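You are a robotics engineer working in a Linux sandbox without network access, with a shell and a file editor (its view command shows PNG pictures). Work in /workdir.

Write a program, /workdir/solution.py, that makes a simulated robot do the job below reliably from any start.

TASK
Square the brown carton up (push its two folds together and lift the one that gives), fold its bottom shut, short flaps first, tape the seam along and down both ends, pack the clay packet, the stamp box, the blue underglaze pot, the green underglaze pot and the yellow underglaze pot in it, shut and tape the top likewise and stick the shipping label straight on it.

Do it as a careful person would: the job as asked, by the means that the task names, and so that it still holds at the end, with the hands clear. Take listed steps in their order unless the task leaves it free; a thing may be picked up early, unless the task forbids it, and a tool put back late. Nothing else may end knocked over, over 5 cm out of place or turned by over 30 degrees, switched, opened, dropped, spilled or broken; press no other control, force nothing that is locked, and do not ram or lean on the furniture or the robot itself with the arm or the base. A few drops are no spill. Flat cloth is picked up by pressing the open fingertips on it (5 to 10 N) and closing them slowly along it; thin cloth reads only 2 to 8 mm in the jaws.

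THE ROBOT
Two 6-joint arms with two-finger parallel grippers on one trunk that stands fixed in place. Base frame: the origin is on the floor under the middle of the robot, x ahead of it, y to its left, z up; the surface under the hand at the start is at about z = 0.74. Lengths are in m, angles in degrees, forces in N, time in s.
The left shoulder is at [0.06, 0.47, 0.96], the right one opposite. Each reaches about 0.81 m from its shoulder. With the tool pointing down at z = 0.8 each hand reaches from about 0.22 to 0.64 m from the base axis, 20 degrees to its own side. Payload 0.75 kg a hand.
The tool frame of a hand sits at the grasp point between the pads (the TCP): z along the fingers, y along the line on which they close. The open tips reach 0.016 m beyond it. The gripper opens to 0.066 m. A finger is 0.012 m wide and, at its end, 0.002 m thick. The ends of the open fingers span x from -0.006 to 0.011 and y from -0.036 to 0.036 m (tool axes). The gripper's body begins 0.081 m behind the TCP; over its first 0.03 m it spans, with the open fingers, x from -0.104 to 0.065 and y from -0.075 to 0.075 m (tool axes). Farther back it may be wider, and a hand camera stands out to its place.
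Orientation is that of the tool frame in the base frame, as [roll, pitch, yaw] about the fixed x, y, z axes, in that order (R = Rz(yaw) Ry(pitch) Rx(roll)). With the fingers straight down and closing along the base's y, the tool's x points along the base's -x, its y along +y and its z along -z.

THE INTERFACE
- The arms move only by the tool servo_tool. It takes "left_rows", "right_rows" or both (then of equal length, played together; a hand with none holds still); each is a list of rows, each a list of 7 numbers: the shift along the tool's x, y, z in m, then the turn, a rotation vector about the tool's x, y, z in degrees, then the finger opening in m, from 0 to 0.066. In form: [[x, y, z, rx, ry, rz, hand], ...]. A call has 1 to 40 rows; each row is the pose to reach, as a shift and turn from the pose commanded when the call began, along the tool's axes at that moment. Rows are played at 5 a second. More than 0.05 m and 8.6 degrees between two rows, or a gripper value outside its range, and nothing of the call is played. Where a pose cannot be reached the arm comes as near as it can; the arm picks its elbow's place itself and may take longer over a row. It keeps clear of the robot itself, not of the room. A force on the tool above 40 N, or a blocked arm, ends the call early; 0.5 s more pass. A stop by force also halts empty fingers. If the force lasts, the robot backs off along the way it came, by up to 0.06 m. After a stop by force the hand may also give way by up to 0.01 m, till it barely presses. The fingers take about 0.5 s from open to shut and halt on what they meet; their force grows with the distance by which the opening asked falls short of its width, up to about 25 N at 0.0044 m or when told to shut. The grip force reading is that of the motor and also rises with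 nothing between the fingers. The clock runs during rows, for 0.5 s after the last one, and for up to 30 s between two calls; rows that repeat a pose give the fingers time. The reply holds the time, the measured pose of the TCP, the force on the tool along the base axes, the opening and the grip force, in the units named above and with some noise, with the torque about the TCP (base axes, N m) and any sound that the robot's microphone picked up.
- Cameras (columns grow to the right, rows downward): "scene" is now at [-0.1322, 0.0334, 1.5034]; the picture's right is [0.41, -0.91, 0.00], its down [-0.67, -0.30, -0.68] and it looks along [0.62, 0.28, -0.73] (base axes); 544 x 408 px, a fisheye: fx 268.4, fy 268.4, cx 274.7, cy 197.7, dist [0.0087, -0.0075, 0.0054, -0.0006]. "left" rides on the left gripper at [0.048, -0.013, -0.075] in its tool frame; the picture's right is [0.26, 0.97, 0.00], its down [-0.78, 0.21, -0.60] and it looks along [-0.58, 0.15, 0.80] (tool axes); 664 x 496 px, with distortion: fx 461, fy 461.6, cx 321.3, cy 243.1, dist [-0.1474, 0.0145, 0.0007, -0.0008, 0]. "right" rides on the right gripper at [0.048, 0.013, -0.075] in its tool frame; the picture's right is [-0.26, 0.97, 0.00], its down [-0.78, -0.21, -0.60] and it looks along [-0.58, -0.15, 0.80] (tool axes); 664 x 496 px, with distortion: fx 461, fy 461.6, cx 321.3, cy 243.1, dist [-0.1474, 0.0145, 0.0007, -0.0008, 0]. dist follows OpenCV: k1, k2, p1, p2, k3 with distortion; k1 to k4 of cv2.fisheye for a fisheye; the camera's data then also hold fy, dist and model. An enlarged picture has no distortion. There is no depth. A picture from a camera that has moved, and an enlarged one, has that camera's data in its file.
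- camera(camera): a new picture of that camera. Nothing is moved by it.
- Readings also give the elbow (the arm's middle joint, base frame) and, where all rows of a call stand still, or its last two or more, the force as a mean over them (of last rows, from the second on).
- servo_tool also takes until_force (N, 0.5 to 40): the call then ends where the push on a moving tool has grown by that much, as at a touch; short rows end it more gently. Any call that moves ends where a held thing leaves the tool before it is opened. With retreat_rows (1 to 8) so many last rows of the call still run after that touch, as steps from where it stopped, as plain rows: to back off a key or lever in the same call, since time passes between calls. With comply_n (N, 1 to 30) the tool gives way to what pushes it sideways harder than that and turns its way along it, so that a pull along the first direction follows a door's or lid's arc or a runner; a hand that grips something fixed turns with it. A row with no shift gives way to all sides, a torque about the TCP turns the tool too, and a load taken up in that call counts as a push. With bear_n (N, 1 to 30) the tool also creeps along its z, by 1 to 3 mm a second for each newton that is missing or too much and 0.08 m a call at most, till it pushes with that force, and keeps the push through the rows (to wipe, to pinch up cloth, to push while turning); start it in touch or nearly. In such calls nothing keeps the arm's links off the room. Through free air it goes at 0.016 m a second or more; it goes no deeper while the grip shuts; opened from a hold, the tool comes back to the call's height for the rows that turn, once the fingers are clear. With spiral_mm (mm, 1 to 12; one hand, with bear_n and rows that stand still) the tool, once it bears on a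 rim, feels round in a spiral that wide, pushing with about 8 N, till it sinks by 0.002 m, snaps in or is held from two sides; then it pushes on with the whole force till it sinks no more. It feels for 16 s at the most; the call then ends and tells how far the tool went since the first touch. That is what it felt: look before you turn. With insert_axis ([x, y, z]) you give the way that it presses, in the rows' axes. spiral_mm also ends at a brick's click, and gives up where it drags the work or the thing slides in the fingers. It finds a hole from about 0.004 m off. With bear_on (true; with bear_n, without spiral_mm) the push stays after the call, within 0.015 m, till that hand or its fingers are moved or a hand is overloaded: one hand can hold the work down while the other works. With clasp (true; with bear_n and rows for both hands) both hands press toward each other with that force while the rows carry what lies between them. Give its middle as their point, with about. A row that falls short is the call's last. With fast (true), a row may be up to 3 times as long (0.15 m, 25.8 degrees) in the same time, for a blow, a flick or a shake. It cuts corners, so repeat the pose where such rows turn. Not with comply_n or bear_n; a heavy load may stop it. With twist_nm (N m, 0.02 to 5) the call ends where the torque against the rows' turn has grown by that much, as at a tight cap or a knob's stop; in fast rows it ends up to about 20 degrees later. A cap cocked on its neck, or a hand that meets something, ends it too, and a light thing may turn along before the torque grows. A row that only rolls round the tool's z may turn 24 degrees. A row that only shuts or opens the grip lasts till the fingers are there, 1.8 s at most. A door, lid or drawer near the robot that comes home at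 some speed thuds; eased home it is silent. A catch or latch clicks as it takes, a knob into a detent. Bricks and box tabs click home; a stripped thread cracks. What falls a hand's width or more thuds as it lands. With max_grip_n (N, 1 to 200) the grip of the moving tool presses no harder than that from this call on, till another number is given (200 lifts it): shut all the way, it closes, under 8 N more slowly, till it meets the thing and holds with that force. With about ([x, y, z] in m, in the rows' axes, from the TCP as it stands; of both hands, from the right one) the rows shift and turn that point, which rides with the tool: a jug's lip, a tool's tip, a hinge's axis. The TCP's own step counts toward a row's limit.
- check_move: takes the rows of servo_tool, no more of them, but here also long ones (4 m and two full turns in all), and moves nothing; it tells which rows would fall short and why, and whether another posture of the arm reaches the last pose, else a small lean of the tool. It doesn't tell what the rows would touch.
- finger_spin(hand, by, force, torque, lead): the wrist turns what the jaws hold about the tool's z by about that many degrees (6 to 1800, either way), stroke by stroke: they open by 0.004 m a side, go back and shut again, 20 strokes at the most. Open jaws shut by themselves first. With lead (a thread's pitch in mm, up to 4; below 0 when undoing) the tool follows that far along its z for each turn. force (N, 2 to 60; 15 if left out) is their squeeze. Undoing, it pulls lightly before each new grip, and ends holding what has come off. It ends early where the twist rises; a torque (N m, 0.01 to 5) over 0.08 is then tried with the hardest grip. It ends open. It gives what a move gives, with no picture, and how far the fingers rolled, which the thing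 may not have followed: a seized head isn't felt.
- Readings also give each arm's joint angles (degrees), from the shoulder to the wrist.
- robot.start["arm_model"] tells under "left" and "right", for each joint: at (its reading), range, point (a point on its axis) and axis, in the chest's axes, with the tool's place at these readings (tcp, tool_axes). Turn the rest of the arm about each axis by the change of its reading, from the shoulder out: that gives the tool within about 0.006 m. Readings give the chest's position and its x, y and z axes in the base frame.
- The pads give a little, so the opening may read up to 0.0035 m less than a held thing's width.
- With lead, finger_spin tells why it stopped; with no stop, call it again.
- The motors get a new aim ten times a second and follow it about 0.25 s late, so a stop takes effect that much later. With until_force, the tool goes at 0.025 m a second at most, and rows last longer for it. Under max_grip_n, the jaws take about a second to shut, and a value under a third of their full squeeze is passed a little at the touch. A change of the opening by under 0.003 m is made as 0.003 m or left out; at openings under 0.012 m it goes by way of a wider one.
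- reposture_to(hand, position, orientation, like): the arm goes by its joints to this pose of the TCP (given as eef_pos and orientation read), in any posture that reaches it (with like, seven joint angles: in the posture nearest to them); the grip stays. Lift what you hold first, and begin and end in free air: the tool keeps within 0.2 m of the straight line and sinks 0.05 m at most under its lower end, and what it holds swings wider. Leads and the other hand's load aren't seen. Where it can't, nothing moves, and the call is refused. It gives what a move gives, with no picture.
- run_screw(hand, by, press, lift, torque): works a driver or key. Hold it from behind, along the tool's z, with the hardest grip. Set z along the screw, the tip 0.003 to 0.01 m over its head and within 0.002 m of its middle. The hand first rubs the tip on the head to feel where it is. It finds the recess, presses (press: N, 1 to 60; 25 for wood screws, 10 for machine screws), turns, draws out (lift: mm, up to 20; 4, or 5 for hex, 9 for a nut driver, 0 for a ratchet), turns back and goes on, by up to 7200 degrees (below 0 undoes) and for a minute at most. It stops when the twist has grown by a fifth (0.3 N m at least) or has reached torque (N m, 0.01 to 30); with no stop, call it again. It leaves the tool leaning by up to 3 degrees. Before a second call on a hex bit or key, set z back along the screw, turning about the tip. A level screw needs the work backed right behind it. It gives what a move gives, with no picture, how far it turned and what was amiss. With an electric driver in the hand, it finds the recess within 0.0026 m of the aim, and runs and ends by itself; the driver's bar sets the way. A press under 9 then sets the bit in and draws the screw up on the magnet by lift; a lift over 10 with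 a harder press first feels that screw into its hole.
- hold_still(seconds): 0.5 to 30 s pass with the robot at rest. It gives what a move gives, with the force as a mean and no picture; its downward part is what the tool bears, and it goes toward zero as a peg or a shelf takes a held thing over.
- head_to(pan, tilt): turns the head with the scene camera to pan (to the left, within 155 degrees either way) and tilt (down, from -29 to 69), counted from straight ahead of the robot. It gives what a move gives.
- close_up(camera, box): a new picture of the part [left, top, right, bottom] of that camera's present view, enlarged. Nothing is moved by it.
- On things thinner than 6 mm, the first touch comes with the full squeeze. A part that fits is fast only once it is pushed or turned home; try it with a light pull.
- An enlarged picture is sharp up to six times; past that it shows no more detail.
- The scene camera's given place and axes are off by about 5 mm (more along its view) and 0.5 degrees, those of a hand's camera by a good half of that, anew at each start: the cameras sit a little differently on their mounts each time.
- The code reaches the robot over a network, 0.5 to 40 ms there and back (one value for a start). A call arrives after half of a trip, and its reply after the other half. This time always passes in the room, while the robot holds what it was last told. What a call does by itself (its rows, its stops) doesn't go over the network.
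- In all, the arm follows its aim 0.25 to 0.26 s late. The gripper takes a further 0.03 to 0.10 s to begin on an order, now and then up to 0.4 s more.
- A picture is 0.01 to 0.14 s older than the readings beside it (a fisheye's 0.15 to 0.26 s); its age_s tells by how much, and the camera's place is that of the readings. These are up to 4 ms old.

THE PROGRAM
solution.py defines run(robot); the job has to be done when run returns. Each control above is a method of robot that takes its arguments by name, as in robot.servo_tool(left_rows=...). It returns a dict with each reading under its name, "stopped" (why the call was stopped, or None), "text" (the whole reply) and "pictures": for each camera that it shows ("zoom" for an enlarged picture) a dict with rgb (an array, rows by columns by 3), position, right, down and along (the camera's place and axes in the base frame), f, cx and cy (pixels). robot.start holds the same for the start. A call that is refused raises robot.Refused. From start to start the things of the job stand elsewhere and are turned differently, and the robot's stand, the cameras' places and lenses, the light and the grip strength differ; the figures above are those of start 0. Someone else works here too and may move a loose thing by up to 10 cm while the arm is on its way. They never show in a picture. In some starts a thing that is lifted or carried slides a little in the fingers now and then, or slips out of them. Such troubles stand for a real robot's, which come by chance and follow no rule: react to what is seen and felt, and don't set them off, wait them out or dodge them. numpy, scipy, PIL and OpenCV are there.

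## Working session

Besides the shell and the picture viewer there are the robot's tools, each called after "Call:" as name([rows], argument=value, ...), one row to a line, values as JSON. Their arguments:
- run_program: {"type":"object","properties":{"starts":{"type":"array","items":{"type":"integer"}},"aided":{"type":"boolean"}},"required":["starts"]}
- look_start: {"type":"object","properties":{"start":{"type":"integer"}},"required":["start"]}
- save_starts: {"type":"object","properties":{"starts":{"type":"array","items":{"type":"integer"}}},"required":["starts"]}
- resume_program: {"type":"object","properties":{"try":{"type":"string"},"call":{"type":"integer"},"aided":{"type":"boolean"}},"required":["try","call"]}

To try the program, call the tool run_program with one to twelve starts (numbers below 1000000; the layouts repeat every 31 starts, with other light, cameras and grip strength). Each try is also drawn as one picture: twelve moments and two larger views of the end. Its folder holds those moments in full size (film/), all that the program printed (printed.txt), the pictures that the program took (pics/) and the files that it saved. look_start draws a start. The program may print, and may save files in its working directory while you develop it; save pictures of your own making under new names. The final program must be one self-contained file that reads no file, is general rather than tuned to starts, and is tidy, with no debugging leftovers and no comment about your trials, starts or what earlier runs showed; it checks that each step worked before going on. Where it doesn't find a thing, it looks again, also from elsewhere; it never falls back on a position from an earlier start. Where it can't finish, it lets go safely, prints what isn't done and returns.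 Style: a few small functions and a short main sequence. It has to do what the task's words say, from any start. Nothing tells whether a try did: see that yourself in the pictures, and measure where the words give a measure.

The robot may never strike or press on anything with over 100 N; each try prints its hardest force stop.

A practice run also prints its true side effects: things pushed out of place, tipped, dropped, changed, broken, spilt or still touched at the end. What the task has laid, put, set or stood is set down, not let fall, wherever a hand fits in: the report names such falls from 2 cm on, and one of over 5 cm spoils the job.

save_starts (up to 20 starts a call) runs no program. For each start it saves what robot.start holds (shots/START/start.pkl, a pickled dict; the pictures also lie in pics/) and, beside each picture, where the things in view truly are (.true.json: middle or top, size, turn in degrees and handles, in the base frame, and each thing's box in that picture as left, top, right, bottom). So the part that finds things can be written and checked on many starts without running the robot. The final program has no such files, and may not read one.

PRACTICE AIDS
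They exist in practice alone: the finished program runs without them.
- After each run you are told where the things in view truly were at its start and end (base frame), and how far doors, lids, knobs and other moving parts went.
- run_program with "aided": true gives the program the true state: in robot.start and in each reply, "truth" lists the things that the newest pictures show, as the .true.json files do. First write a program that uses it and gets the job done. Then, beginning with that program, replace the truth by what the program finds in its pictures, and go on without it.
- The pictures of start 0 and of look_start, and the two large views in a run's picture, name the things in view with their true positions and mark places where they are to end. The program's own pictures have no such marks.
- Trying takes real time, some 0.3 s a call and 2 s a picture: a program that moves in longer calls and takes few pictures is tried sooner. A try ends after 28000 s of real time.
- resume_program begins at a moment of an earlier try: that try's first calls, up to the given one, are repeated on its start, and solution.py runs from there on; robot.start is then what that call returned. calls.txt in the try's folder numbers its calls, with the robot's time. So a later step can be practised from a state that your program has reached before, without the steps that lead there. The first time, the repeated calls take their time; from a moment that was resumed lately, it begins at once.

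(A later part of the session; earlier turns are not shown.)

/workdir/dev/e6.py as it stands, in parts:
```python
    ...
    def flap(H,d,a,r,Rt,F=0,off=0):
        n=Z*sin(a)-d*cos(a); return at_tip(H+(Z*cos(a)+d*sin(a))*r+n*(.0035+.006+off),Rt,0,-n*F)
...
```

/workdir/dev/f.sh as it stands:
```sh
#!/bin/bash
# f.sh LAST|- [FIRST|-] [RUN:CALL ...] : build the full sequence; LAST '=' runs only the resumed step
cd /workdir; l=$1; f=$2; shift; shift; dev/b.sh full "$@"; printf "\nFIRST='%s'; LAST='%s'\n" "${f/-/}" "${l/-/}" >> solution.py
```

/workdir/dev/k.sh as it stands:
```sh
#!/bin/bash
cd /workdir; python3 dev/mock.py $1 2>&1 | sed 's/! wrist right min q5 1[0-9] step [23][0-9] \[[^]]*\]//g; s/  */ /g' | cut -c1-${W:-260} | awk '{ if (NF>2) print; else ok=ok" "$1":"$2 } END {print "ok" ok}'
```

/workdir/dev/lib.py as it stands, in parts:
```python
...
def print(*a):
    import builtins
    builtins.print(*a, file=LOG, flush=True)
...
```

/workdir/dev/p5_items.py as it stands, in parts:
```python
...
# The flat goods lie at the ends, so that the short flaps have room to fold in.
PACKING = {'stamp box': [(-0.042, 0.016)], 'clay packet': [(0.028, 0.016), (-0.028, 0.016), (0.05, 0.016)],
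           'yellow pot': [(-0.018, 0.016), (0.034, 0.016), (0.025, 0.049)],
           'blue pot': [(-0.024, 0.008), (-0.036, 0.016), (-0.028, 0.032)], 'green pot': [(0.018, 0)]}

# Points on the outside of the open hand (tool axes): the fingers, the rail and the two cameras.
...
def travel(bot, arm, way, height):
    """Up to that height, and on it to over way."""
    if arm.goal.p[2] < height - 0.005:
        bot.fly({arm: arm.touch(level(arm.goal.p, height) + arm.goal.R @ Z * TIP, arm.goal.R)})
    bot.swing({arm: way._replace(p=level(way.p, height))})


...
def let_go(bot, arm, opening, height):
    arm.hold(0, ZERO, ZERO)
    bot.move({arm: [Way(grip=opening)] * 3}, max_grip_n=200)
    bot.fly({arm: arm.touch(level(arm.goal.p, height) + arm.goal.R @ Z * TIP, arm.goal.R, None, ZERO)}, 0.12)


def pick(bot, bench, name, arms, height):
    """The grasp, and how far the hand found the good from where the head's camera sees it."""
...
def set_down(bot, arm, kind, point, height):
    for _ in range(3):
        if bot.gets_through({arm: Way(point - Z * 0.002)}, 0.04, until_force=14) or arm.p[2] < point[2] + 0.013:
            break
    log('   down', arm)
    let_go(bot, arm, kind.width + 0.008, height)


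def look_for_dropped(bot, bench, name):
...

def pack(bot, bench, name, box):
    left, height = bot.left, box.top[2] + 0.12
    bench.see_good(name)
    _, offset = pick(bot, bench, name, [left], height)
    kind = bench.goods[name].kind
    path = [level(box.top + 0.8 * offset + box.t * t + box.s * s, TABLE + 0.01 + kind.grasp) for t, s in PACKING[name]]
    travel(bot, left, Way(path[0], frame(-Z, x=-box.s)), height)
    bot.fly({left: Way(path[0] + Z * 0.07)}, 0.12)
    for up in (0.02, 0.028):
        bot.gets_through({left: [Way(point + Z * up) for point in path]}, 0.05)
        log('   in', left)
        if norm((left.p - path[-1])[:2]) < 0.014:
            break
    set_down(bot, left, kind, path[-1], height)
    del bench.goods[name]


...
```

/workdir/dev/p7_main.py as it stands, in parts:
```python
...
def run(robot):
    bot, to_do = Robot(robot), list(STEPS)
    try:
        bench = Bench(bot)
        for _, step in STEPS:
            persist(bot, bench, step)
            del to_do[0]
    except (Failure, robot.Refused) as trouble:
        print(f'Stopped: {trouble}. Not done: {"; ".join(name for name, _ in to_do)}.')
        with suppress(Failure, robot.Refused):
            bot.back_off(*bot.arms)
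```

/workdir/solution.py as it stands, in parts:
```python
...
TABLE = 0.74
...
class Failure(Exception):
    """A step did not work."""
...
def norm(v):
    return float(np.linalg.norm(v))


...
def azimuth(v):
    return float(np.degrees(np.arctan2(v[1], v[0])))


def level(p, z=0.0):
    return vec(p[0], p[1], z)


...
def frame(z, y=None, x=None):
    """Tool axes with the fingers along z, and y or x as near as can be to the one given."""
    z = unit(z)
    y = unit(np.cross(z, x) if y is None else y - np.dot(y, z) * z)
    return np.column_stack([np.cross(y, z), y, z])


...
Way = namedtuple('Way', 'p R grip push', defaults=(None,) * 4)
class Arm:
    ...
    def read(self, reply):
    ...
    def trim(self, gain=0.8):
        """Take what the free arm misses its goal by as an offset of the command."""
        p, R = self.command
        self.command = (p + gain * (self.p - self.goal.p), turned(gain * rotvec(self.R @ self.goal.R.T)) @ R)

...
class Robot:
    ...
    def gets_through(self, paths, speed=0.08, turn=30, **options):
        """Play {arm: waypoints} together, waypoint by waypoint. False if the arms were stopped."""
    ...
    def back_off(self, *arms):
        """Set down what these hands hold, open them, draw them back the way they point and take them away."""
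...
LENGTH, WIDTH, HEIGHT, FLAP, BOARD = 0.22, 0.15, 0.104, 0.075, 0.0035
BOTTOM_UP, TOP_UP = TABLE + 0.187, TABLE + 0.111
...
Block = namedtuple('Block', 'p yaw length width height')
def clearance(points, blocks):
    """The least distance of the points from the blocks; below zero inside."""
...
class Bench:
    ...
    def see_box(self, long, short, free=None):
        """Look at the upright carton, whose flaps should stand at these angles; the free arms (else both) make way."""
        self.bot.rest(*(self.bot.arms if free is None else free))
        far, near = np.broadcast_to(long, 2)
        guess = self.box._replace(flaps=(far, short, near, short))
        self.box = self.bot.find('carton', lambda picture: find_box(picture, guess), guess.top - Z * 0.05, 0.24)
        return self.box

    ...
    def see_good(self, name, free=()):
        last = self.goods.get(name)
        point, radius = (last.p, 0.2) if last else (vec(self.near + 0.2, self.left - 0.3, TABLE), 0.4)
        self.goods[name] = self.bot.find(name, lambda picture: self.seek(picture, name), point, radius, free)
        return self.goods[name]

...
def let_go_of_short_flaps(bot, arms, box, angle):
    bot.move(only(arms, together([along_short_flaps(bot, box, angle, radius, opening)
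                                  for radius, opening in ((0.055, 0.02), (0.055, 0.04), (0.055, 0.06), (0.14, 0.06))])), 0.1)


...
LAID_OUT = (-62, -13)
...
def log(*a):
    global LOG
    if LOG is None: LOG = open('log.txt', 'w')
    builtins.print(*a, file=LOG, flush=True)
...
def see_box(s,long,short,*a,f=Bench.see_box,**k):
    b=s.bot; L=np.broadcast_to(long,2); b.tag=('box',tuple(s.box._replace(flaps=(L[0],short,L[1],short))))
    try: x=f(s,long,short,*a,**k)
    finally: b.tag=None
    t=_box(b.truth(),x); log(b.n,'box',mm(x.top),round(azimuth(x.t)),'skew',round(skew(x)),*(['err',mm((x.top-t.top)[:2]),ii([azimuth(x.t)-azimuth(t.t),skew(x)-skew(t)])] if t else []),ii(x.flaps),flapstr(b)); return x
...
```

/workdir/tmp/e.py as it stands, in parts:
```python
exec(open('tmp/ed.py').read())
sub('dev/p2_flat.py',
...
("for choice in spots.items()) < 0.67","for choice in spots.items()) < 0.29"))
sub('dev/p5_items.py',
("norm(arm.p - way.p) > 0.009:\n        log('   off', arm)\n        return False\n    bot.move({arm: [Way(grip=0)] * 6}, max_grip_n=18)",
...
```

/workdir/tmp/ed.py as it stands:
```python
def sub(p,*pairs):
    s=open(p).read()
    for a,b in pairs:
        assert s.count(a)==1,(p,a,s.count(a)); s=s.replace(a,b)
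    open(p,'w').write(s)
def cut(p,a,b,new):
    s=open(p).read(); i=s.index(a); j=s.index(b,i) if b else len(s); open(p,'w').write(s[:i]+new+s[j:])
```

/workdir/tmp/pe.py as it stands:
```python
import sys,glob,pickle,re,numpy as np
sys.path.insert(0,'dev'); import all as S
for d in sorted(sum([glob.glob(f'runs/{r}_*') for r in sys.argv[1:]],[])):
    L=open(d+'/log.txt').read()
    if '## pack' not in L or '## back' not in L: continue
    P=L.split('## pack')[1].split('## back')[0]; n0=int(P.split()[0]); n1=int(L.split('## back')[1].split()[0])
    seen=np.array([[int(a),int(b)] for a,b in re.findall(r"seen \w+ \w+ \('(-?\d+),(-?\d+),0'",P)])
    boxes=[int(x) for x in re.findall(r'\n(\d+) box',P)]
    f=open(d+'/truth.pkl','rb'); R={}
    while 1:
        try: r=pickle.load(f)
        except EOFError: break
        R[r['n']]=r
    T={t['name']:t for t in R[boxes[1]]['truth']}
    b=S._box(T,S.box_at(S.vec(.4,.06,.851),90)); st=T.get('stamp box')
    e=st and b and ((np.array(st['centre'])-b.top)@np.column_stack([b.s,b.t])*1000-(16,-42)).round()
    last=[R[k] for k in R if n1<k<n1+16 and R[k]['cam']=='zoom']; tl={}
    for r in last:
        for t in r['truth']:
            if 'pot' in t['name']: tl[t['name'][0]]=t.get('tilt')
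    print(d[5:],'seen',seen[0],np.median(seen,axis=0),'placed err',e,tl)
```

```bash
cd /workdir && python3 - <<'E'
exec(open('tmp/ed.py').read())
sub('dev/p5_items.py',("""PACKING = {'stamp box': [(-0.042, 0.016)], 'clay packet': [(0.028, 0.016), (-0.028, 0.016), (0.05, 0.016)],
           'yellow pot': [(-0.018, 0.016), (0.034, 0.016), (0.025, 0.049)],
           'blue pot': [(-0.024, 0.008), (-0.036, 0.016), (-0.028, 0.032)], 'green pot': [(0.018, 0)]}
""","""PACKING = {'clay packet': [(-0.042, 0.014)],
           'stamp box': [(0.028, 0.016), (-0.028, 0.016), (0.05, 0.016)],
           'blue pot': [(-0.018, 0.016), (0.035, 0.016), (0.025, 0.049)],
           'green pot': [(-0.024, 0.008), (-0.035, 0.016), (-0.027, 0.032)],
           'yellow pot': [(0.018, 0)]}
"""))
s=open('dev/p5_items.py').read()
i=s.index('def pack(bot')
s=s[:i]+'''def reach_in(bot, path):
    """Lower the left hand's load and take it along path; once more and higher, if it catches. True if it has got in."""
    left = bot.left
    if bot.gets_through({left: Way(path[0] + Z * 0.07)}, 0.12):
        left.trim()
        for up in (0.02, 0.028):
            bot.gets_through({left: [Way(point + Z * up) for point in path]}, 0.05)
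            log('   in', left)
            if norm((left.p - path[-1])[:2]) < 0.014:
                break
    return left.p[2] < path[-1][2] + 0.035


def pack(bot, bench, name):
    left, height = bot.left, TOP_UP + 0.12
    bench.see_good(name)
    _, offset = pick(bot, bench, name, [left], height)
    kind = bench.goods[name].kind
    for share in (0.8, 0, 1.4):
        box = bench.see_box(LAID_OUT, -50, free=())
        path = [level(box.top + offset * share + box.t * t + box.s * s, TABLE + 0.01 + kind.grasp) for t, s in PACKING[name]]
        travel(bot, left, Way(path[0], frame(-Z, x=-box.s)), height)
        if reach_in(bot, path):
            set_down(bot, left, kind, path[-1], height)
            del bench.goods[name]
            return
    raise Failure(f'the {name} does not go into the carton')


def pack_all(bot, bench):
    """The left hand packs, while the right one holds the carton by a flap."""
    for name, _ in product(PACKING, range(4)):
        try:
            if name in bench.goods:
                pack(bot, bench, name)
        except Dropped:
            if clearance(level(bot.left.p, TABLE), [Block(bench.box.top, azimuth(bench.box.t), LENGTH, WIDTH, HEIGHT)]) < -0.01:
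                let_go(bot, bot.left, bench.goods.pop(name).kind.width, TOP_UP + 0.12)
            else:
                look_for_dropped(bot, bench, name)
        except Blocked:
            bot.back_off(bot.left)
    if bench.goods:
        raise Failure('the goods keep slipping')
    let_go_of_short_flaps(bot, [bot.right], bench.box, 50)
'''
open('dev/p5_items.py','w').write(s)
sub('dev/p7_main.py',("    except (Failure, robot.Refused) as trouble:","    except Exception as trouble:"))
E
cat > dev/final.py <<'E'
#!/usr/bin/env python3
# builds the final file from the parts, without the development calls
import ast,glob,re,sys
src=''.join(open(f).read() for f in sorted(glob.glob('/workdir/dev/p?_*.py')))
DEV={'log','rep','lab','bot.angles','bot.snap','bot.st','bot.zoom'}
lines=src.split('\n'); kill=[]
for n in ast.walk(ast.parse(src)):
    if isinstance(n,ast.Expr) and isinstance(n.value,ast.Call) and ast.unparse(n.value.func) in DEV:
        assert n.lineno==n.end_lineno,n.lineno
        kill.append((n.lineno-1,n.col_offset,n.end_col_offset))
for i,a,b in sorted(kill,reverse=True): lines[i]=lines[i][:a]+lines[i][b:]
hit={k[0] for k in kill}
for i in hit: assert not lines[i].strip(' ;'),lines[i]
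out='\n'.join(l for i,l in enumerate(lines) if i not in hit)
tree=ast.parse(out)
import builtins
defined={n.name for n in ast.walk(tree) if isinstance(n,(ast.FunctionDef,ast.ClassDef))}|{n.id for n in ast.walk(tree) if isinstance(n,ast.Name) and isinstance(n.ctx,ast.Store)}|{n.arg for n in ast.walk(tree) if isinstance(n,ast.arg)}|{(a.asname or a.name) for n in ast.walk(tree) if isinstance(n,(ast.Import,ast.ImportFrom)) for a in n.names}|{n.name for n in ast.walk(tree) if isinstance(n,ast.ExceptHandler)}
used={n.id for n in ast.walk(tree) if isinstance(n,ast.Name) and isinstance(n.ctx,ast.Load)}|{n.attr for n in ast.walk(tree) if isinstance(n,ast.Attribute)}
print('undefined',{n.id for n in ast.walk(tree) if isinstance(n,ast.Name)}-defined-set(dir(builtins)),'unused',defined-used-{'_',None,'__init__','run'})
for f in ast.walk(tree):
    if isinstance(f,ast.FunctionDef):
        st={n.id for n in ast.walk(f) if isinstance(n,ast.Name) and isinstance(n.ctx,ast.Store)}|{a.arg for a in f.args.args}; ld={n.id for n in ast.walk(f) if isinstance(n,ast.Name) and isinstance(n.ctx,ast.Load)}
        if st-ld-{'_','self'}: print('  unused in',f.name,st-ld-{'_'})
L=out.split('\n'); print(len(L),'lines; over 120:',sum(len(l)>120 for l in L),'over 140:',sum(len(l)>140 for l in L),'functions',sum(isinstance(n,ast.FunctionDef) for n in ast.walk(tree)))
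open(sys.argv[1] if len(sys.argv)>1 else '/workdir/solution.py','w').write(out)
E
python3 dev/final.py tmp/final.py; dev/f.sh - - && dev/k.sh all; python3 -c "import black" ; python3 -c "import yapf"; python3 -c "import autopep8"
```

```text
undefined set() unused {'astray'}
2122 lines; over 120: 106 over 140: 38 functions 234
ok 0:918s 1:928s 2:913s 3:917s 4:903s 5:910s 6:909s 7:893s 8:903s 9:932s 10:880s 11:908s 12:944s 13:908s 14:906s 15:913s 16:909s 17:918s 18:949s 19:904s 20:925s 21:944s 22:892s 23:914s 24:907s 25:914s 26:901s 27:909s 28:923s 29:892s 30:909s
Traceback (most recent call last):
  File "<string>", line 1, in <module>
    import black
ModuleNotFoundError: No module named 'black'
Traceback (most recent call last):
  File "<string>", line 1, in <module>
    import yapf
ModuleNotFoundError: No module named 'yapf'
Traceback (most recent call last):
  File "<string>", line 1, in <module>
    import autopep8
ModuleNotFoundError: No module named 'autopep8'
```

Call:
run_program(starts=[36,27,53,74,75,78,85,86], aided=true)

```text
start 36: the program ran to its end; ended at 1442 s after 694 calls; force stops 0; side effects: none; picture: runs/132_start36/film.png
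truly, at the start (base frame, m): brown carton middle [0.388, -0.106, 0.742], turned -81.0 degrees; clay packet middle [0.54, 0.319, 0.759], turned -61.0 degrees; brown carton inside top [0.339, -0.114, 0.818], turned -81.0 degrees; stamp box middle [0.465, 0.139, 0.756], turned -99.0 degrees; blue underglaze pot middle [0.369, 0.176, 0.763], turned -87.0 degrees; green underglaze pot middle [0.318, 0.311, 0.763], turned 55.0 degrees; yellow underglaze pot middle [0.404, 0.058, 0.763], turned -6.0 degrees; shipping label middle [0.574, 0.175, 0.815], turned -92.0 degrees; brown carton left bottom flap middle [0.294, -0.086, 0.748], turned to 0.0 degrees (shut 90.0, open 0.0); brown carton left wall middle [0.382, -0.071, 0.748], turned to 2.0 degrees (shut 90.0, open 0.0); brown carton front bottom flap middle [0.295, -0.121, 0.742], turned to 0.0 degrees (shut 90.0, open 0.0); brown carton back bottom flap middle [0.32, -0.269, 0.751], turned to 0.0 degrees (shut 90.0, open 0.0); brown carton back wall middle [0.412, -0.254, 0.751], turned to 178.0 degrees (shut 90.0, open 0.0); brown carton left top flap middle [0.471, -0.057, 0.748], turned to 0.0 degrees (shut 90.0, open 0.0); label feeder middle [0.6, 0.174, 0.777], turned -92.0 degrees; brown carton front top flap middle [0.481, -0.091, 0.742], turned to 0.0 degrees (shut 90.0, open 0.0)
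truly, at the end (base frame, m): brown carton middle [0.443, -0.043, 0.797], turned -39.0 degrees; yellow underglaze pot middle [0.388, -0.084, 0.768], turned 45.0 degrees; shipping label middle [0.416, -0.086, 0.855], turned -129.0 degrees; red tape gun middle [0.449, -0.478, 0.769], turned 8.0 degrees; middle mould piece middle [0.5, 0.579, 0.779], turned -85.0 degrees; middle mould piece middle [0.435, 0.664, 0.779], turned -98.0 degrees; brown carton back top flap middle [0.376, -0.137, 0.853], turned to 90.1 degrees (shut 90.0, open 0.0); brown carton back wall middle [0.352, -0.167, 0.797], turned to 92.6 degrees (shut 90.0, open 0.0); brown carton right top flap middle [0.454, -0.152, 0.849], turned to 90.5 degrees (shut 90.0, open 0.0); pressure block middle [0.545, 0.665, 0.775], turned -86.0 degrees; red wedge middle [0.425, 0.786, 0.797], turned -90.0 degrees; brown carton right wall middle [0.485, -0.175, 0.797], turned to 87.4 degrees (shut 90.0, open 0.0)
truly, parts that move: brown carton left bottom flap turns from 90 (shut) to 0 (open) degrees: 0 at the start, -1.6 to 153.7 on the way, 89.7 at the end; brown carton left wall turns from 90 (shut) to 0 (open) degrees: 2 at the start, 2 to 135 on the way, 87.4 at the end; brown carton front bottom flap turns from 90 (shut) to 0 (open) degrees: 0 at the start, -35.5 to 90.4 on the way, 90 at the end; brown carton back bottom flap turns from 90 (shut) to 0 (open) degrees: 0 at the start, -31.3 to 90.5 on the way, 90 at the end; brown carton back wall turns from 90 (shut) to 0 (open) degrees: 178 at the start, 45 to 178 on the way, 92.6 at the end; brown carton left top flap turns from 90 (shut) to 0 (open) degrees: 0 at the start, -84.7 to 155.1 on the way, 93.5 at the end; brown carton front top flap turns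 from 90 (shut) to 0 (open) degrees: 0 at the start, -118.3 to 90.4 on the way, 90.4 at the end; brown carton back top flap turns from 90 (shut) to 0 (open) degrees: 0 at the start, -32.9 to 90.4 on the way, 90.1 at the end

start 27: the program ran to its end; ended at 1121 s after 553 calls; force stops 0; side effects: none; picture: runs/132_start27/film.png
truly, at the start (base frame, m): brown carton middle [0.475, -0.103, 0.742], turned -90.0 degrees; clay packet middle [0.563, 0.27, 0.759], turned -24.0 degrees; brown carton inside top [0.425, -0.103, 0.818], turned -90.0 degrees; stamp box middle [0.509, 0.12, 0.756], turned 61.0 degrees; blue underglaze pot middle [0.313, 0.274, 0.763], turned 174.0 degrees; green underglaze pot middle [0.47, 0.254, 0.763], turned 130.0 degrees; yellow underglaze pot middle [0.382, 0.046, 0.763], turned -95.0 degrees; shipping label middle [0.635, 0.142, 0.815], turned -90.0 degrees; brown carton left bottom flap middle [0.385, -0.068, 0.748], turned to 0.0 degrees (shut 90.0, open 0.0); brown carton front bottom flap middle [0.381, -0.103, 0.742], turned to 0.0 degrees (shut 90.0, open 0.0); brown carton left wall middle [0.475, -0.068, 0.748], turned to 2.0 degrees (shut 90.0, open 0.0); brown carton back bottom flap middle [0.381, -0.253, 0.751], turned to 0.0 degrees (shut 90.0, open 0.0); label feeder middle [0.661, 0.142, 0.777], turned -90.0 degrees; brown carton back wall middle [0.475, -0.253, 0.751], turned to 178.0 degrees (shut 90.0, open 0.0); middle mould piece middle [0.55, 0.528, 0.779], turned -85.0 degrees; brown carton left top flap middle [0.565, -0.068, 0.748], turned to 0.0 degrees (shut 90.0, open 0.0)
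truly, at the end (base frame, m): brown carton middle [0.431, -0.031, 0.797], turned -41.0 degrees; yellow underglaze pot middle [0.369, -0.081, 0.768], turned -45.0 degrees; shipping label middle [0.406, -0.073, 0.855], turned -130.0 degrees; middle mould piece middle [0.485, 0.613, 0.779], turned -98.0 degrees; red tape gun middle [0.525, -0.488, 0.769], turned 11.0 degrees; middle mould piece middle [0.55, 0.528, 0.779], turned -85.0 degrees; brown carton back top flap middle [0.36, -0.122, 0.853], turned to 90.3 degrees (shut 90.0, open 0.0); brown carton right top flap middle [0.438, -0.14, 0.848], turned to 91.0 degrees (shut 90.0, open 0.0); brown carton back wall middle [0.335, -0.151, 0.797], turned to 92.1 degrees (shut 90.0, open 0.0); red wedge middle [0.475, 0.736, 0.797], turned -90.0 degrees; brown carton right wall middle [0.468, -0.164, 0.797], turned to 87.9 degrees (shut 90.0, open 0.0)
truly, parts that move: brown carton left bottom flap turns from 90 (shut) to 0 (open) degrees: 0 at the start, -3.8 to 154.9 on the way, 89.7 at the end; brown carton front bottom flap turns from 90 (shut) to 0 (open) degrees: 0 at the start, -32.7 to 90.8 on the way, 90 at the end; brown carton left wall turns from 90 (shut) to 0 (open) degrees: 2 at the start, 2 to 135 on the way, 87.9 at the end; brown carton back bottom flap turns from 90 (shut) to 0 (open) degrees: 0 at the start, -31.3 to 90.6 on the way, 90 at the end; brown carton back wall turns from 90 (shut) to 0 (open) degrees: 178 at the start, 45 to 178 on the way, 92.1 at the end; brown carton left top flap turns from 90 (shut) to 0 (open) degrees: 0 at the start, -85.4 to 156 on the way, 93.5 at the end; brown carton front top flap turns from 90 (shut) to 0 (open) degrees: 0 at the start, -125.6 to 90.5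 on the way, 90.4 at the end; brown carton right bottom flap turns from 90 (shut) to 0 (open) degrees: -0 at the start, -0.9 to 159.2 on the way, 89.6 at the end

start 53: the program ran to its end; ended at 1276 s after 623 calls; force stops 3, the hardest at 55 N; side effects: none; picture: runs/132_start53/film.png
truly, at the start (base frame, m): brown carton middle [0.429, -0.042, 0.742], turned -90.0 degrees; clay packet middle [0.393, 0.279, 0.759], turned 7.0 degrees; brown carton inside top [0.38, -0.042, 0.818], turned -90.0 degrees; stamp box middle [0.492, 0.137, 0.756], turned -51.0 degrees; blue underglaze pot middle [0.34, 0.128, 0.763], turned -78.0 degrees; green underglaze pot middle [0.501, 0.263, 0.763], turned 10.0 degrees; yellow underglaze pot middle [0.318, 0.215, 0.763], turned 116.0 degrees; shipping label middle [0.613, 0.182, 0.815], turned -79.0 degrees; brown carton left bottom flap middle [0.339, -0.007, 0.748], turned to 0.0 degrees (shut 90.0, open 0.0); brown carton front bottom flap middle [0.335, -0.042, 0.742], turned to 0.0 degrees (shut 90.0, open 0.0); label feeder middle [0.639, 0.186, 0.777], turned -79.0 degrees; brown carton left wall middle [0.429, -0.007, 0.748], turned to 2.0 degrees (shut 90.0, open 0.0); brown carton back bottom flap middle [0.335, -0.192, 0.751], turned to 0.0 degrees (shut 90.0, open 0.0); brown carton back wall middle [0.429, -0.192, 0.751], turned to 178.0 degrees (shut 90.0, open 0.0); brown carton left top flap middle [0.519, -0.007, 0.748], turned to 0.0 degrees (shut 90.0, open 0.0); middle mould piece middle [0.5, 0.579, 0.779], turned -85.0 degrees
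truly, at the end (base frame, m): brown carton middle [0.409, -0.062, 0.797], turned -32.0 degrees; yellow underglaze pot middle [0.358, -0.115, 0.768], turned 179.0 degrees; shipping label middle [0.613, 0.182, 0.815], turned -79.0 degrees; middle mould piece middle [0.5, 0.579, 0.779], turned -85.0 degrees; red tape gun middle [0.476, -0.539, 0.769], turned -21.0 degrees; middle mould piece middle [0.435, 0.664, 0.779], turned -98.0 degrees; brown carton back top flap middle [0.353, -0.163, 0.853], turned to 90.2 degrees (shut 90.0, open 0.0); brown carton back wall middle [0.333, -0.195, 0.797], turned to 92.5 degrees (shut 90.0, open 0.0); brown carton right top flap middle [0.433, -0.169, 0.848], turned to 91.0 degrees (shut 90.0, open 0.0); pressure block middle [0.545, 0.665, 0.775], turned -86.0 degrees; brown carton right wall middle [0.466, -0.188, 0.797], turned to 87.5 degrees (shut 90.0, open 0.0); red wedge middle [0.425, 0.786, 0.797], turned -90.0 degrees
truly, parts that move: brown carton left bottom flap turns from 90 (shut) to 0 (open) degrees: 0 at the start, -2.1 to 153.2 on the way, 89.7 at the end; brown carton front bottom flap turns from 90 (shut) to 0 (open) degrees: 0 at the start, -33.5 to 90.5 on the way, 90 at the end; brown carton left wall turns from 90 (shut) to 0 (open) degrees: 2 at the start, 2 to 135 on the way, 87.5 at the end; brown carton back bottom flap turns from 90 (shut) to 0 (open) degrees: 0 at the start, -32.8 to 90.5 on the way, 90 at the end; brown carton back wall turns from 90 (shut) to 0 (open) degrees: 178 at the start, 45 to 178 on the way, 92.5 at the end; brown carton left top flap turns from 90 (shut) to 0 (open) degrees: 0 at the start, -84.7 to 156.4 on the way, 94.2 at the end; brown carton front top flap turns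 from 90 (shut) to 0 (open) degrees: 0 at the start, -123.9 to 90.4 on the way, 90.4 at the end; brown carton right bottom flap turns from 90 (shut) to 0 (open) degrees: -0 at the start, -0.3 to 158.3 on the way, 89.7 at the end

start 74: the program ran to its end; ended at 1165 s after 565 calls; force stops 0; side effects: none; picture: runs/132_start74/film.png
truly, at the start (base frame, m): brown carton middle [0.484, -0.243, 0.742], turned -64.0 degrees; clay packet middle [0.481, 0.167, 0.759], turned 13.0 degrees; brown carton inside top [0.439, -0.265, 0.818], turned -64.0 degrees; stamp box middle [0.433, 0.038, 0.756], turned 73.0 degrees; blue underglaze pot middle [0.4, 0.151, 0.763], turned 177.0 degrees; green underglaze pot middle [0.613, 0.151, 0.763], turned 28.0 degrees; yellow underglaze pot middle [0.489, -0.061, 0.763], turned -2.0 degrees; shipping label middle [0.582, 0.003, 0.815], turned -91.0 degrees; brown carton left bottom flap middle [0.388, -0.251, 0.748], turned to 0.0 degrees (shut 90.0, open 0.0); red wedge middle [0.525, 0.636, 0.797], turned -90.0 degrees; brown carton front bottom flap middle [0.4, -0.284, 0.742], turned to 0.0 degrees (shut 90.0, open 0.0); brown carton left wall middle [0.469, -0.211, 0.748], turned to 2.0 degrees (shut 90.0, open 0.0); slip funnel middle [0.525, 0.687, 0.769], turned -90.0 degrees; slip funnel middle [0.525, 0.733, 0.769], turned -90.0 degrees; slip funnel middle [0.525, 0.779, 0.769], turned -90.0 degrees; funnel stand middle [0.525, 0.732, 0.751], turned -90.0 degrees
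truly, at the end (base frame, m): brown carton middle [0.478, -0.032, 0.797], turned -40.0 degrees; yellow underglaze pot middle [0.421, -0.082, 0.766], turned 70.0 degrees; shipping label middle [0.45, -0.071, 0.855], turned -131.0 degrees; middle mould piece middle [0.535, 0.513, 0.779], turned -98.0 degrees; red wedge middle [0.525, 0.636, 0.797], turned -90.0 degrees; brown carton back top flap middle [0.41, -0.125, 0.853], turned to 90.2 degrees (shut 90.0, open 0.0); middle mould piece middle [0.6, 0.428, 0.779], turned -85.0 degrees; brown carton back wall middle [0.385, -0.154, 0.797], turned to 92.5 degrees (shut 90.0, open 0.0); brown carton right top flap middle [0.487, -0.142, 0.849], turned to 90.1 degrees (shut 90.0, open 0.0); slip funnel middle [0.525, 0.687, 0.769], turned -90.0 degrees
truly, parts that move: brown carton left bottom flap turns from 90 (shut) to 0 (open) degrees: 0 at the start, -4.8 to 146.3 on the way, 89.7 at the end; brown carton front bottom flap turns from 90 (shut) to 0 (open) degrees: 0 at the start, -33.4 to 90.4 on the way, 90 at the end; brown carton left wall turns from 90 (shut) to 0 (open) degrees: 2 at the start, 2 to 135 on the way, 87.5 at the end; brown carton back bottom flap turns from 90 (shut) to 0 (open) degrees: 0 at the start, -31.7 to 90.4 on the way, 89.7 at the end; brown carton back wall turns from 90 (shut) to 0 (open) degrees: 178 at the start, 45 to 178 on the way, 92.5 at the end; brown carton left top flap turns from 90 (shut) to 0 (open) degrees: 0 at the start, -84.9 to 150.7 on the way, 90.9 at the end; brown carton front top flap turns from 90 (shut) to 0 (open) degrees: 0 at the start, -118 to 90.4 on the way, 90.3 at the end; brown carton back top flap turns from 90 (shut) to 0 (open) degrees: 0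 at the start, -31.7 to 90.4 on the way, 90.2 at the end

start 75: the program ran to its end; ended at 1109 s after 535 calls; force stops 0; side effects: none; picture: runs/132_start75/film.png
truly, at the start (base frame, m): brown carton middle [0.446, -0.072, 0.742], turned -81.0 degrees; clay packet middle [0.475, 0.202, 0.759], turned 130.0 degrees; brown carton inside top [0.397, -0.08, 0.818], turned -81.0 degrees; stamp box middle [0.544, 0.1, 0.756], turned 63.0 degrees; blue underglaze pot middle [0.587, 0.247, 0.763], turned -171.0 degrees; green underglaze pot middle [0.365, 0.217, 0.763], turned -87.0 degrees; yellow underglaze pot middle [0.359, 0.121, 0.763], turned 65.0 degrees; shipping label middle [0.68, 0.185, 0.815], turned -105.0 degrees; brown carton left bottom flap middle [0.352, -0.052, 0.748], turned to 0.0 degrees (shut 90.0, open 0.0); brown carton front bottom flap middle [0.354, -0.088, 0.742], turned to 0.0 degrees (shut 90.0, open 0.0); brown carton left wall middle [0.44, -0.038, 0.748], turned to 2.0 degrees (shut 90.0, open 0.0); brown carton back bottom flap middle [0.378, -0.235, 0.751], turned to 0.0 degrees (shut 90.0, open 0.0); brown carton back wall middle [0.471, -0.22, 0.751], turned to 178.0 degrees (shut 90.0, open 0.0); brown carton left top flap middle [0.529, -0.023, 0.748], turned to 0.0 degrees (shut 90.0, open 0.0); brown carton front top flap middle [0.539, -0.057, 0.742], turned to 0.0 degrees (shut 90.0, open 0.0); brown carton back top flap middle [0.563, -0.205, 0.751], turned to 0.0 degrees (shut 90.0, open 0.0)
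truly, at the end (base frame, m): brown carton middle [0.437, -0.037, 0.797], turned -41.0 degrees; yellow underglaze pot middle [0.374, -0.083, 0.768], turned 113.0 degrees; shipping label middle [0.406, -0.079, 0.855], turned -132.0 degrees; brown carton right top flap middle [0.443, -0.146, 0.849], turned to 90.9 degrees (shut 90.0, open 0.0); brown carton back top flap middle [0.365, -0.127, 0.853], turned to 90.1 degrees (shut 90.0, open 0.0); brown carton front top flap middle [0.412, -0.066, 0.853], turned to 90.4 degrees (shut 90.0, open 0.0); brown carton right wall middle [0.473, -0.17, 0.797], turned to 87.9 degrees (shut 90.0, open 0.0); brown carton back wall middle [0.34, -0.156, 0.797], turned to 92.1 degrees (shut 90.0, open 0.0); brown carton left top flap middle [0.334, -0.047, 0.847], turned to 93.6 degrees (shut 90.0, open 0.0); label feeder middle [0.705, 0.179, 0.777], turned -105.0 degrees; brown carton left wall middle [0.305, -0.023, 0.797], turned to 87.9 degrees (shut 90.0, open 0.0); leaflet middle [0.741, -0.128, 0.873], turned -87.0 degrees; brown carton left bottom flap middle [0.334, -0.047, 0.745], turned to 89.7 degrees (shut 90.0, open 0.0); red tape gun middle [0.558, -0.478, 0.769], turned 23.0 degrees
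truly, parts that move: brown carton left bottom flap turns from 90 (shut) to 0 (open) degrees: 0 at the start, -1.7 to 155.2 on the way, 89.7 at the end; brown carton front bottom flap turns from 90 (shut) to 0 (open) degrees: 0 at the start, -31.6 to 90.5 on the way, 90 at the end; brown carton left wall turns from 90 (shut) to 0 (open) degrees: 2 at the start, 2 to 135 on the way, 87.9 at the end; brown carton back bottom flap turns from 90 (shut) to 0 (open) degrees: 0 at the start, -30.9 to 90.5 on the way, 90 at the end; brown carton back wall turns from 90 (shut) to 0 (open) degrees: 178 at the start, 45 to 178 on the way, 92.1 at the end; brown carton left top flap turns from 90 (shut) to 0 (open) degrees: 0 at the start, -85.4 to 155.9 on the way, 93.6 at the end; brown carton front top flap turns from 90 (shut) to 0 (open) degrees: 0 at the start, -124.4 to 90.4 on the way, 90.4 at the end; brown carton back top flap turns from 90 (shut) to 0 (open) degrees: 0 at the start, -29.9 to 90.5 on the way, 90.1 at the end

start 78: the program ran to its end; ended at 1131 s after 550 calls; force stops 0; side effects: none; picture: runs/132_start78/film.png
truly, at the start (base frame, m): brown carton middle [0.425, -0.203, 0.742], turned -90.0 degrees; clay packet middle [0.43, 0.107, 0.759], turned -86.0 degrees; brown carton inside top [0.375, -0.203, 0.818], turned -90.0 degrees; stamp box middle [0.405, 0.03, 0.756], turned -80.0 degrees; blue underglaze pot middle [0.304, 0.032, 0.763], turned -177.0 degrees; green underglaze pot middle [0.509, 0.168, 0.763], turned -177.0 degrees; yellow underglaze pot middle [0.377, 0.204, 0.763], turned -97.0 degrees; shipping label middle [0.585, 0.042, 0.815], turned -90.0 degrees; brown carton left bottom flap middle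 [0.335, -0.168, 0.748], turned to 0.0 degrees (shut 90.0, open 0.0); brown carton front bottom flap middle [0.331, -0.203, 0.742], turned to 0.0 degrees (shut 90.0, open 0.0); brown carton left wall middle [0.425, -0.168, 0.748], turned to 2.0 degrees (shut 90.0, open 0.0); brown carton back bottom flap middle [0.331, -0.353, 0.751], turned to 0.0 degrees (shut 90.0, open 0.0); brown carton back wall middle [0.425, -0.353, 0.751], turned to 178.0 degrees (shut 90.0, open 0.0); brown carton left top flap middle [0.515, -0.168, 0.748], turned to 0.0 degrees (shut 90.0, open 0.0); brown carton front top flap middle [0.519, -0.203, 0.742], turned to 0.0 degrees (shut 90.0, open 0.0); brown carton back top flap middle [0.519, -0.353, 0.751], turned to 0.0 degrees (shut 90.0, open 0.0)
truly, at the end (base frame, m): brown carton middle [0.432, -0.041, 0.797], turned -42.0 degrees; yellow underglaze pot middle [0.372, -0.085, 0.768], turned -49.0 degrees; shipping label middle [0.403, -0.081, 0.855], turned -133.0 degrees; middle mould piece middle [0.435, 0.513, 0.779], turned -98.0 degrees; red wedge middle [0.425, 0.636, 0.797], turned -90.0 degrees; middle mould piece middle [0.5, 0.428, 0.779], turned -85.0 degrees; pressure block middle [0.545, 0.515, 0.775], turned -86.0 degrees; red tape gun middle [0.48, -0.589, 0.769], turned 10.0 degrees; slip funnel middle [0.425, 0.687, 0.769], turned -90.0 degrees; brown carton back top flap middle [0.358, -0.13, 0.853], turned to 90.3 degrees (shut 90.0, open 0.0); brown carton right top flap middle [0.436, -0.15, 0.848], turned to 91.1 degrees (shut 90.0, open 0.0); brown carton back wall middle [0.333, -0.158, 0.797], turned to 92.2 degrees (shut 90.0, open 0.0); slip funnel middle [0.425, 0.733, 0.769], turned -90.0 degrees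; funnel stand middle [0.425, 0.732, 0.751], turned -90.0 degrees; brown carton right wall middle [0.465, -0.175, 0.797], turned to 87.8 degrees (shut 90.0, open 0.0)
truly, parts that move: brown carton left bottom flap turns from 90 (shut) to 0 (open) degrees: 0 at the start, -1.6 to 155.4 on the way, 89.7 at the end; brown carton front bottom flap turns from 90 (shut) to 0 (open) degrees: 0 at the start, -31.2 to 90.5 on the way, 90 at the end; brown carton left wall turns from 90 (shut) to 0 (open) degrees: 2 at the start, 2 to 135 on the way, 87.8 at the end; brown carton back bottom flap turns from 90 (shut) to 0 (open) degrees: 0 at the start, -34.2 to 90.5 on the way, 90.1 at the end; brown carton back wall turns from 90 (shut) to 0 (open) degrees: 178 at the start, 45 to 178 on the way, 92.2 at the end; brown carton left top flap turns from 90 (shut) to 0 (open) degrees: 0 at the start, -85.4 to 156.4 on the way, 94.3 at the end; brown carton front top flap turns from 90 (shut) to 0 (open) degrees: 0 at the start, -122.3 to 90.5 on the way, 90.4 at the end; brown carton back top flap turns from 90 (shut) to 0 (open) degrees: 0 at the start, -30 to 90.5 on the way, 90.3 at the end

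start 85: the program ran to its end; ended at 1109 s after 540 calls; force stops 0; side effects: none; picture: runs/132_start85/film.png
truly, at the start (base frame, m): clay packet middle [0.482, 0.134, 0.759], turned -74.0 degrees; brown carton inside top [0.282, -0.172, 0.818], turned -82.0 degrees; stamp box middle [0.467, 0.013, 0.756], turned 73.0 degrees; blue underglaze pot middle [0.363, 0.248, 0.763], turned -43.0 degrees; green underglaze pot middle [0.362, 0.067, 0.763], turned 76.0 degrees; yellow underglaze pot middle [0.292, -0.002, 0.763], turned -66.0 degrees; shipping label middle [0.616, 0.059, 0.815], turned -92.0 degrees; label feeder middle [0.642, 0.058, 0.777], turned -92.0 degrees; brown carton left wall middle [0.327, -0.13, 0.748], turned to 2.0 degrees (shut 90.0, open 0.0); brown carton back wall middle [0.352, -0.314, 0.751], turned to 178.0 degrees (shut 90.0, open 0.0); brown carton front top flap middle [0.424, -0.152, 0.742], turned to 0.0 degrees (shut 90.0, open 0.0); brown carton left top flap middle [0.416, -0.118, 0.748], turned to 0.0 degrees (shut 90.0, open 0.0); brown carton back top flap middle [0.445, -0.301, 0.751], turned to 0.0 degrees (shut 90.0, open 0.0); brown carton left bottom flap middle [0.238, -0.142, 0.748], turned to 0.0 degrees (shut 90.0, open 0.0); brown carton back bottom flap middle [0.259, -0.326, 0.751], turned to 0.0 degrees (shut 90.0, open 0.0); middle mould piece middle [0.5, 0.478, 0.779], turned -85.0 degrees
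truly, at the end (base frame, m): brown carton middle [0.427, -0.046, 0.797], turned -39.0 degrees; yellow underglaze pot middle [0.367, -0.099, 0.766], turned -10.0 degrees; shipping label middle [0.4, -0.089, 0.855], turned -129.0 degrees; middle mould piece middle [0.435, 0.563, 0.779], turned -98.0 degrees; middle mould piece middle [0.5, 0.478, 0.779], turned -85.0 degrees; red wedge middle [0.425, 0.686, 0.797], turned -90.0 degrees; red tape gun middle [0.501, -0.513, 0.769], turned 6.0 degrees; pressure block middle [0.545, 0.565, 0.775], turned -86.0 degrees; brown carton back top flap middle [0.359, -0.139, 0.853], turned to 90.3 degrees (shut 90.0, open 0.0); brown carton back wall middle [0.335, -0.169, 0.797], turned to 92.0 degrees (shut 90.0, open 0.0); brown carton right top flap middle [0.438, -0.154, 0.848], turned to 91.8 degrees (shut 90.0, open 0.0); slip funnel middle [0.425, 0.737, 0.769], turned -90.0 degrees; brown carton right wall middle [0.468, -0.177, 0.797], turned to 88.0 degrees (shut 90.0, open 0.0)
truly, parts that move: brown carton left wall turns from 90 (shut) to 0 (open) degrees: 2 at the start, 2 to 135 on the way, 88 at the end; brown carton back wall turns from 90 (shut) to 0 (open) degrees: 178 at the start, 45 to 178 on the way, 92 at the end; brown carton front top flap turns from 90 (shut) to 0 (open) degrees: 0 at the start, -121.9 to 90.5 on the way, 90.5 at the end; brown carton left top flap turns from 90 (shut) to 0 (open) degrees: 0 at the start, -85.7 to 156.4 on the way, 95.3 at the end; brown carton back top flap turns from 90 (shut) to 0 (open) degrees: 0 at the start, -32.6 to 90.5 on the way, 90.3 at the end; brown carton left bottom flap turns from 90 (shut) to 0 (open) degrees: 0 at the start, -2.6 to 154.9 on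 the way, 89.7 at the end; brown carton back bottom flap turns from 90 (shut) to 0 (open) degrees: 0 at the start, -35.2 to 90.6 on the way, 90 at the end; brown carton front bottom flap turns from 90 (shut) to 0 (open) degrees: 0 at the start, -31.4 to 90.5 on the way, 90 at the end

start 86: the program ran to its end; ended at 1272 s after 622 calls; force stops 0; side effects: none; picture: runs/132_start86/film.png
truly, at the start (base frame, m): brown carton middle [0.454, -0.101, 0.742], turned -73.0 degrees; clay packet middle [0.479, 0.312, 0.759], turned -62.0 degrees; brown carton inside top [0.406, -0.116, 0.818], turned -73.0 degrees; stamp box middle [0.488, 0.105, 0.756], turned -90.0 degrees; blue underglaze pot middle [0.332, 0.331, 0.763], turned 44.0 degrees; green underglaze pot middle [0.32, 0.24, 0.763], turned -124.0 degrees; yellow underglaze pot middle [0.404, 0.141, 0.763], turned 51.0 degrees; shipping label middle [0.583, 0.153, 0.815], turned -84.0 degrees; brown carton left bottom flap middle [0.357, -0.094, 0.748], turned to 0.0 degrees (shut 90.0, open 0.0); brown carton front bottom flap middle [0.364, -0.129, 0.742], turned to 0.0 degrees (shut 90.0, open 0.0); brown carton left wall middle [0.443, -0.068, 0.748], turned to 2.0 degrees (shut 90.0, open 0.0); brown carton back bottom flap middle [0.408, -0.272, 0.751], turned to 0.0 degrees (shut 90.0, open 0.0); brown carton back wall middle [0.497, -0.245, 0.751], turned to 178.0 degrees (shut 90.0, open 0.0); brown carton left top flap middle [0.529, -0.041, 0.748], turned to 0.0 degrees (shut 90.0, open 0.0); brown carton front top flap middle [0.543, -0.074, 0.742], turned to 0.0 degrees (shut 90.0, open 0.0); brown carton back top flap middle [0.587, -0.217, 0.751], turned to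 0.0 degrees (shut 90.0, open 0.0)
truly, at the end (base frame, m): brown carton middle [0.431, -0.041, 0.797], turned -43.0 degrees; yellow underglaze pot middle [0.37, -0.082, 0.768], turned 98.0 degrees; shipping label middle [0.405, -0.081, 0.855], turned -133.0 degrees; red tape gun middle [0.493, -0.477, 0.769], turned 13.0 degrees; middle mould piece middle [0.5, 0.579, 0.779], turned -85.0 degrees; middle mould piece middle [0.435, 0.664, 0.779], turned -98.0 degrees; brown carton back top flap middle [0.356, -0.129, 0.853], turned to 90.3 degrees (shut 90.0, open 0.0); brown carton right top flap middle [0.434, -0.149, 0.847], turned to 92.7 degrees (shut 90.0, open 0.0); brown carton back wall middle [0.33, -0.157, 0.797], turned to 91.5 degrees (shut 90.0, open 0.0); brown carton right wall middle [0.463, -0.175, 0.797], turned to 88.5 degrees (shut 90.0, open 0.0); pressure block middle [0.545, 0.665, 0.775], turned -86.0 degrees; red wedge middle [0.425, 0.786, 0.797], turned -90.0 degrees
truly, parts that move: brown carton left bottom flap turns from 90 (shut) to 0 (open) degrees: 0 at the start, -1.4 to 154.8 on the way, 89.7 at the end; brown carton front bottom flap turns from 90 (shut) to 0 (open) degrees: 0 at the start, -30.4 to 90.9 on the way, 90 at the end; brown carton left wall turns from 90 (shut) to 0 (open) degrees: 2 at the start, 2 to 135 on the way, 88.5 at the end; brown carton back bottom flap turns from 90 (shut) to 0 (open) degrees: 0 at the start, -32.9 to 90.7 on the way, 90 at the end; brown carton back wall turns from 90 (shut) to 0 (open) degrees: 178 at the start, 45 to 178 on the way, 91.5 at the end; brown carton left top flap turns from 90 (shut) to 0 (open) degrees: 0 at the start, -84.5 to 156.6 on the way, 95.9 at the end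; brown carton front top flap turns from 90 (shut) to 0 (open) degrees: 0 at the start, -126.5 to 90.6 on the way, 90.6 at the end; brown carton back top flap turns from 90 (shut) to 0 (open) degrees: 0 at the start, -30.6 to 90.9 on the way, 90.3 at the end
```

```bash
cd /workdir && python3 dev/s.py 132 | sed 's/#[a-z0-9]*:[0-9]* //g'; sed -i "s/T.get('stamp box')/T.get('clay packet')/; s/-(16,-42)/-(14,-42)/" tmp/pe.py; python3 tmp/pe.py 132
```

```text
132_start27 c32/34 c33/34 f f t36 o98 t92 bbb b bb g [True] b w21,21,20,20 b (-0.001) bbbb !325 lift>gets_through l the held thing left the to; bbbbb bb b bb g [True] b w20,20,20,20 bb stuck -5,29 0.8 0.84; 
132_start36 c32/33 c34/34 f f t38 o98 t92 bbb b bb g [True] b w18,7,1,0 b g [True] b w16,9,2,3 b (0.006) bb g [True] b w17,17,17,16 b (0.006) bbbb bbbbb bb b bb g [True] b w16,17,16,16 bb stuck -2,26 0.0 0.84; 
132_start53 c34/35 c35/35 f f t35 o91 t92 bbb b bb g [True] b w17,16,16,16 b (-0.001) bbbb bbbbbbb bb b bb g !462 fly>gets_through r the held thing left the to; g again the roller has caught; [False] bbb g [False] bb !605 fly>gets_through r the force on the tool pass; BLOCKED 605; bb !612 fly>gets_through l the force on the tool pass; BLOCKED 612; bb !619 fly>gets_through l the force on the tool pass; BLOCKED 619; b FAILURE the arms keep meeting something [main, 2302, persist, 2145]; 
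132_start74 c34/35 c35/35 f f f t36 o97 t91 bbb b bb g [True] b w20,18,18,17 b (0.0) bbbb bbbbb bb b bb g [True] b w17,18,17,17 bb stuck 1,29 -0.4 0.75; 
132_start75 c34/35 c35/35 f f t35 o95 t91 bbb b bb g [True] b w21,21,20,20 b (0.003) bbbb bbbbb bb b bb g [True] b w19,19,19,18 bb stuck -1,25 -0.4 0.84; 
132_start78 c33/33 c34/34 f f t38 o96 t92 bbb b bb g [True] b w17,16,16,15 b (-0.0) bbbb !322 lift>gets_through l the held thing left the to; bbbbb bb b bb g [True] b w17,16,16,16 bb stuck -1,27 0.8 0.78; 
132_start85 c33/33 c34/35 f f t34 o97 t92 bbb b bb g [True] b w22,21,20,20 b (0.005) bbbb bbbbb bb b bb g [True] b w19,19,19,19 bb stuck -3,26 0.0 0.76; 
132_start86 c35/35 c30/34 !93 lift>gets_through l the force on the tool chan; off L p490,121,791 e0,0,0 r0,0,0 f5,-4,4 w66 |; f f t38 o95 t92 bbb b bb g [True] b w17,17,17,16 b (-0.004) bbbb bbbbb bb b bb g [True] b w17,3,2,2 b g [True] b w17,17,17,17 bb stuck -4,30 0.4 0.81; 
132_start27 seen [6 0] [6. 0.] placed err [-0.  1.] {'b': 13, 'g': 7, 'y': 6}
132_start36 seen [-10   1] [-10.   3.] placed err [8. 7.] {'b': 1, 'g': 6, 'y': 7}
132_start53 seen [3 2] [2. 1.] placed err [5. 8.] {'b': 9, 'g': 37, 'y': 6}
132_start74 seen [1 1] [1. 1.] placed err [-3.  4.] {'b': 0, 'g': 7, 'y': 0}
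132_start75 seen [0 2] [0. 1.] placed err [-0.  9.] {'b': 1, 'g': 7, 'y': 7}
132_start78 seen [-1  0] [0.5 0. ] placed err [1. 1.] {'b': 0, 'g': 7, 'y': 6}
132_start85 seen [-7  6] [-8.  6.] placed err [-4.  0.] {'b': 11, 'g': 7, 'y': 0}
132_start86 seen [12  0] [12.  1.] placed err [ 4. 10.] {'b': 0, 'g': 6, 'y': 7}
```

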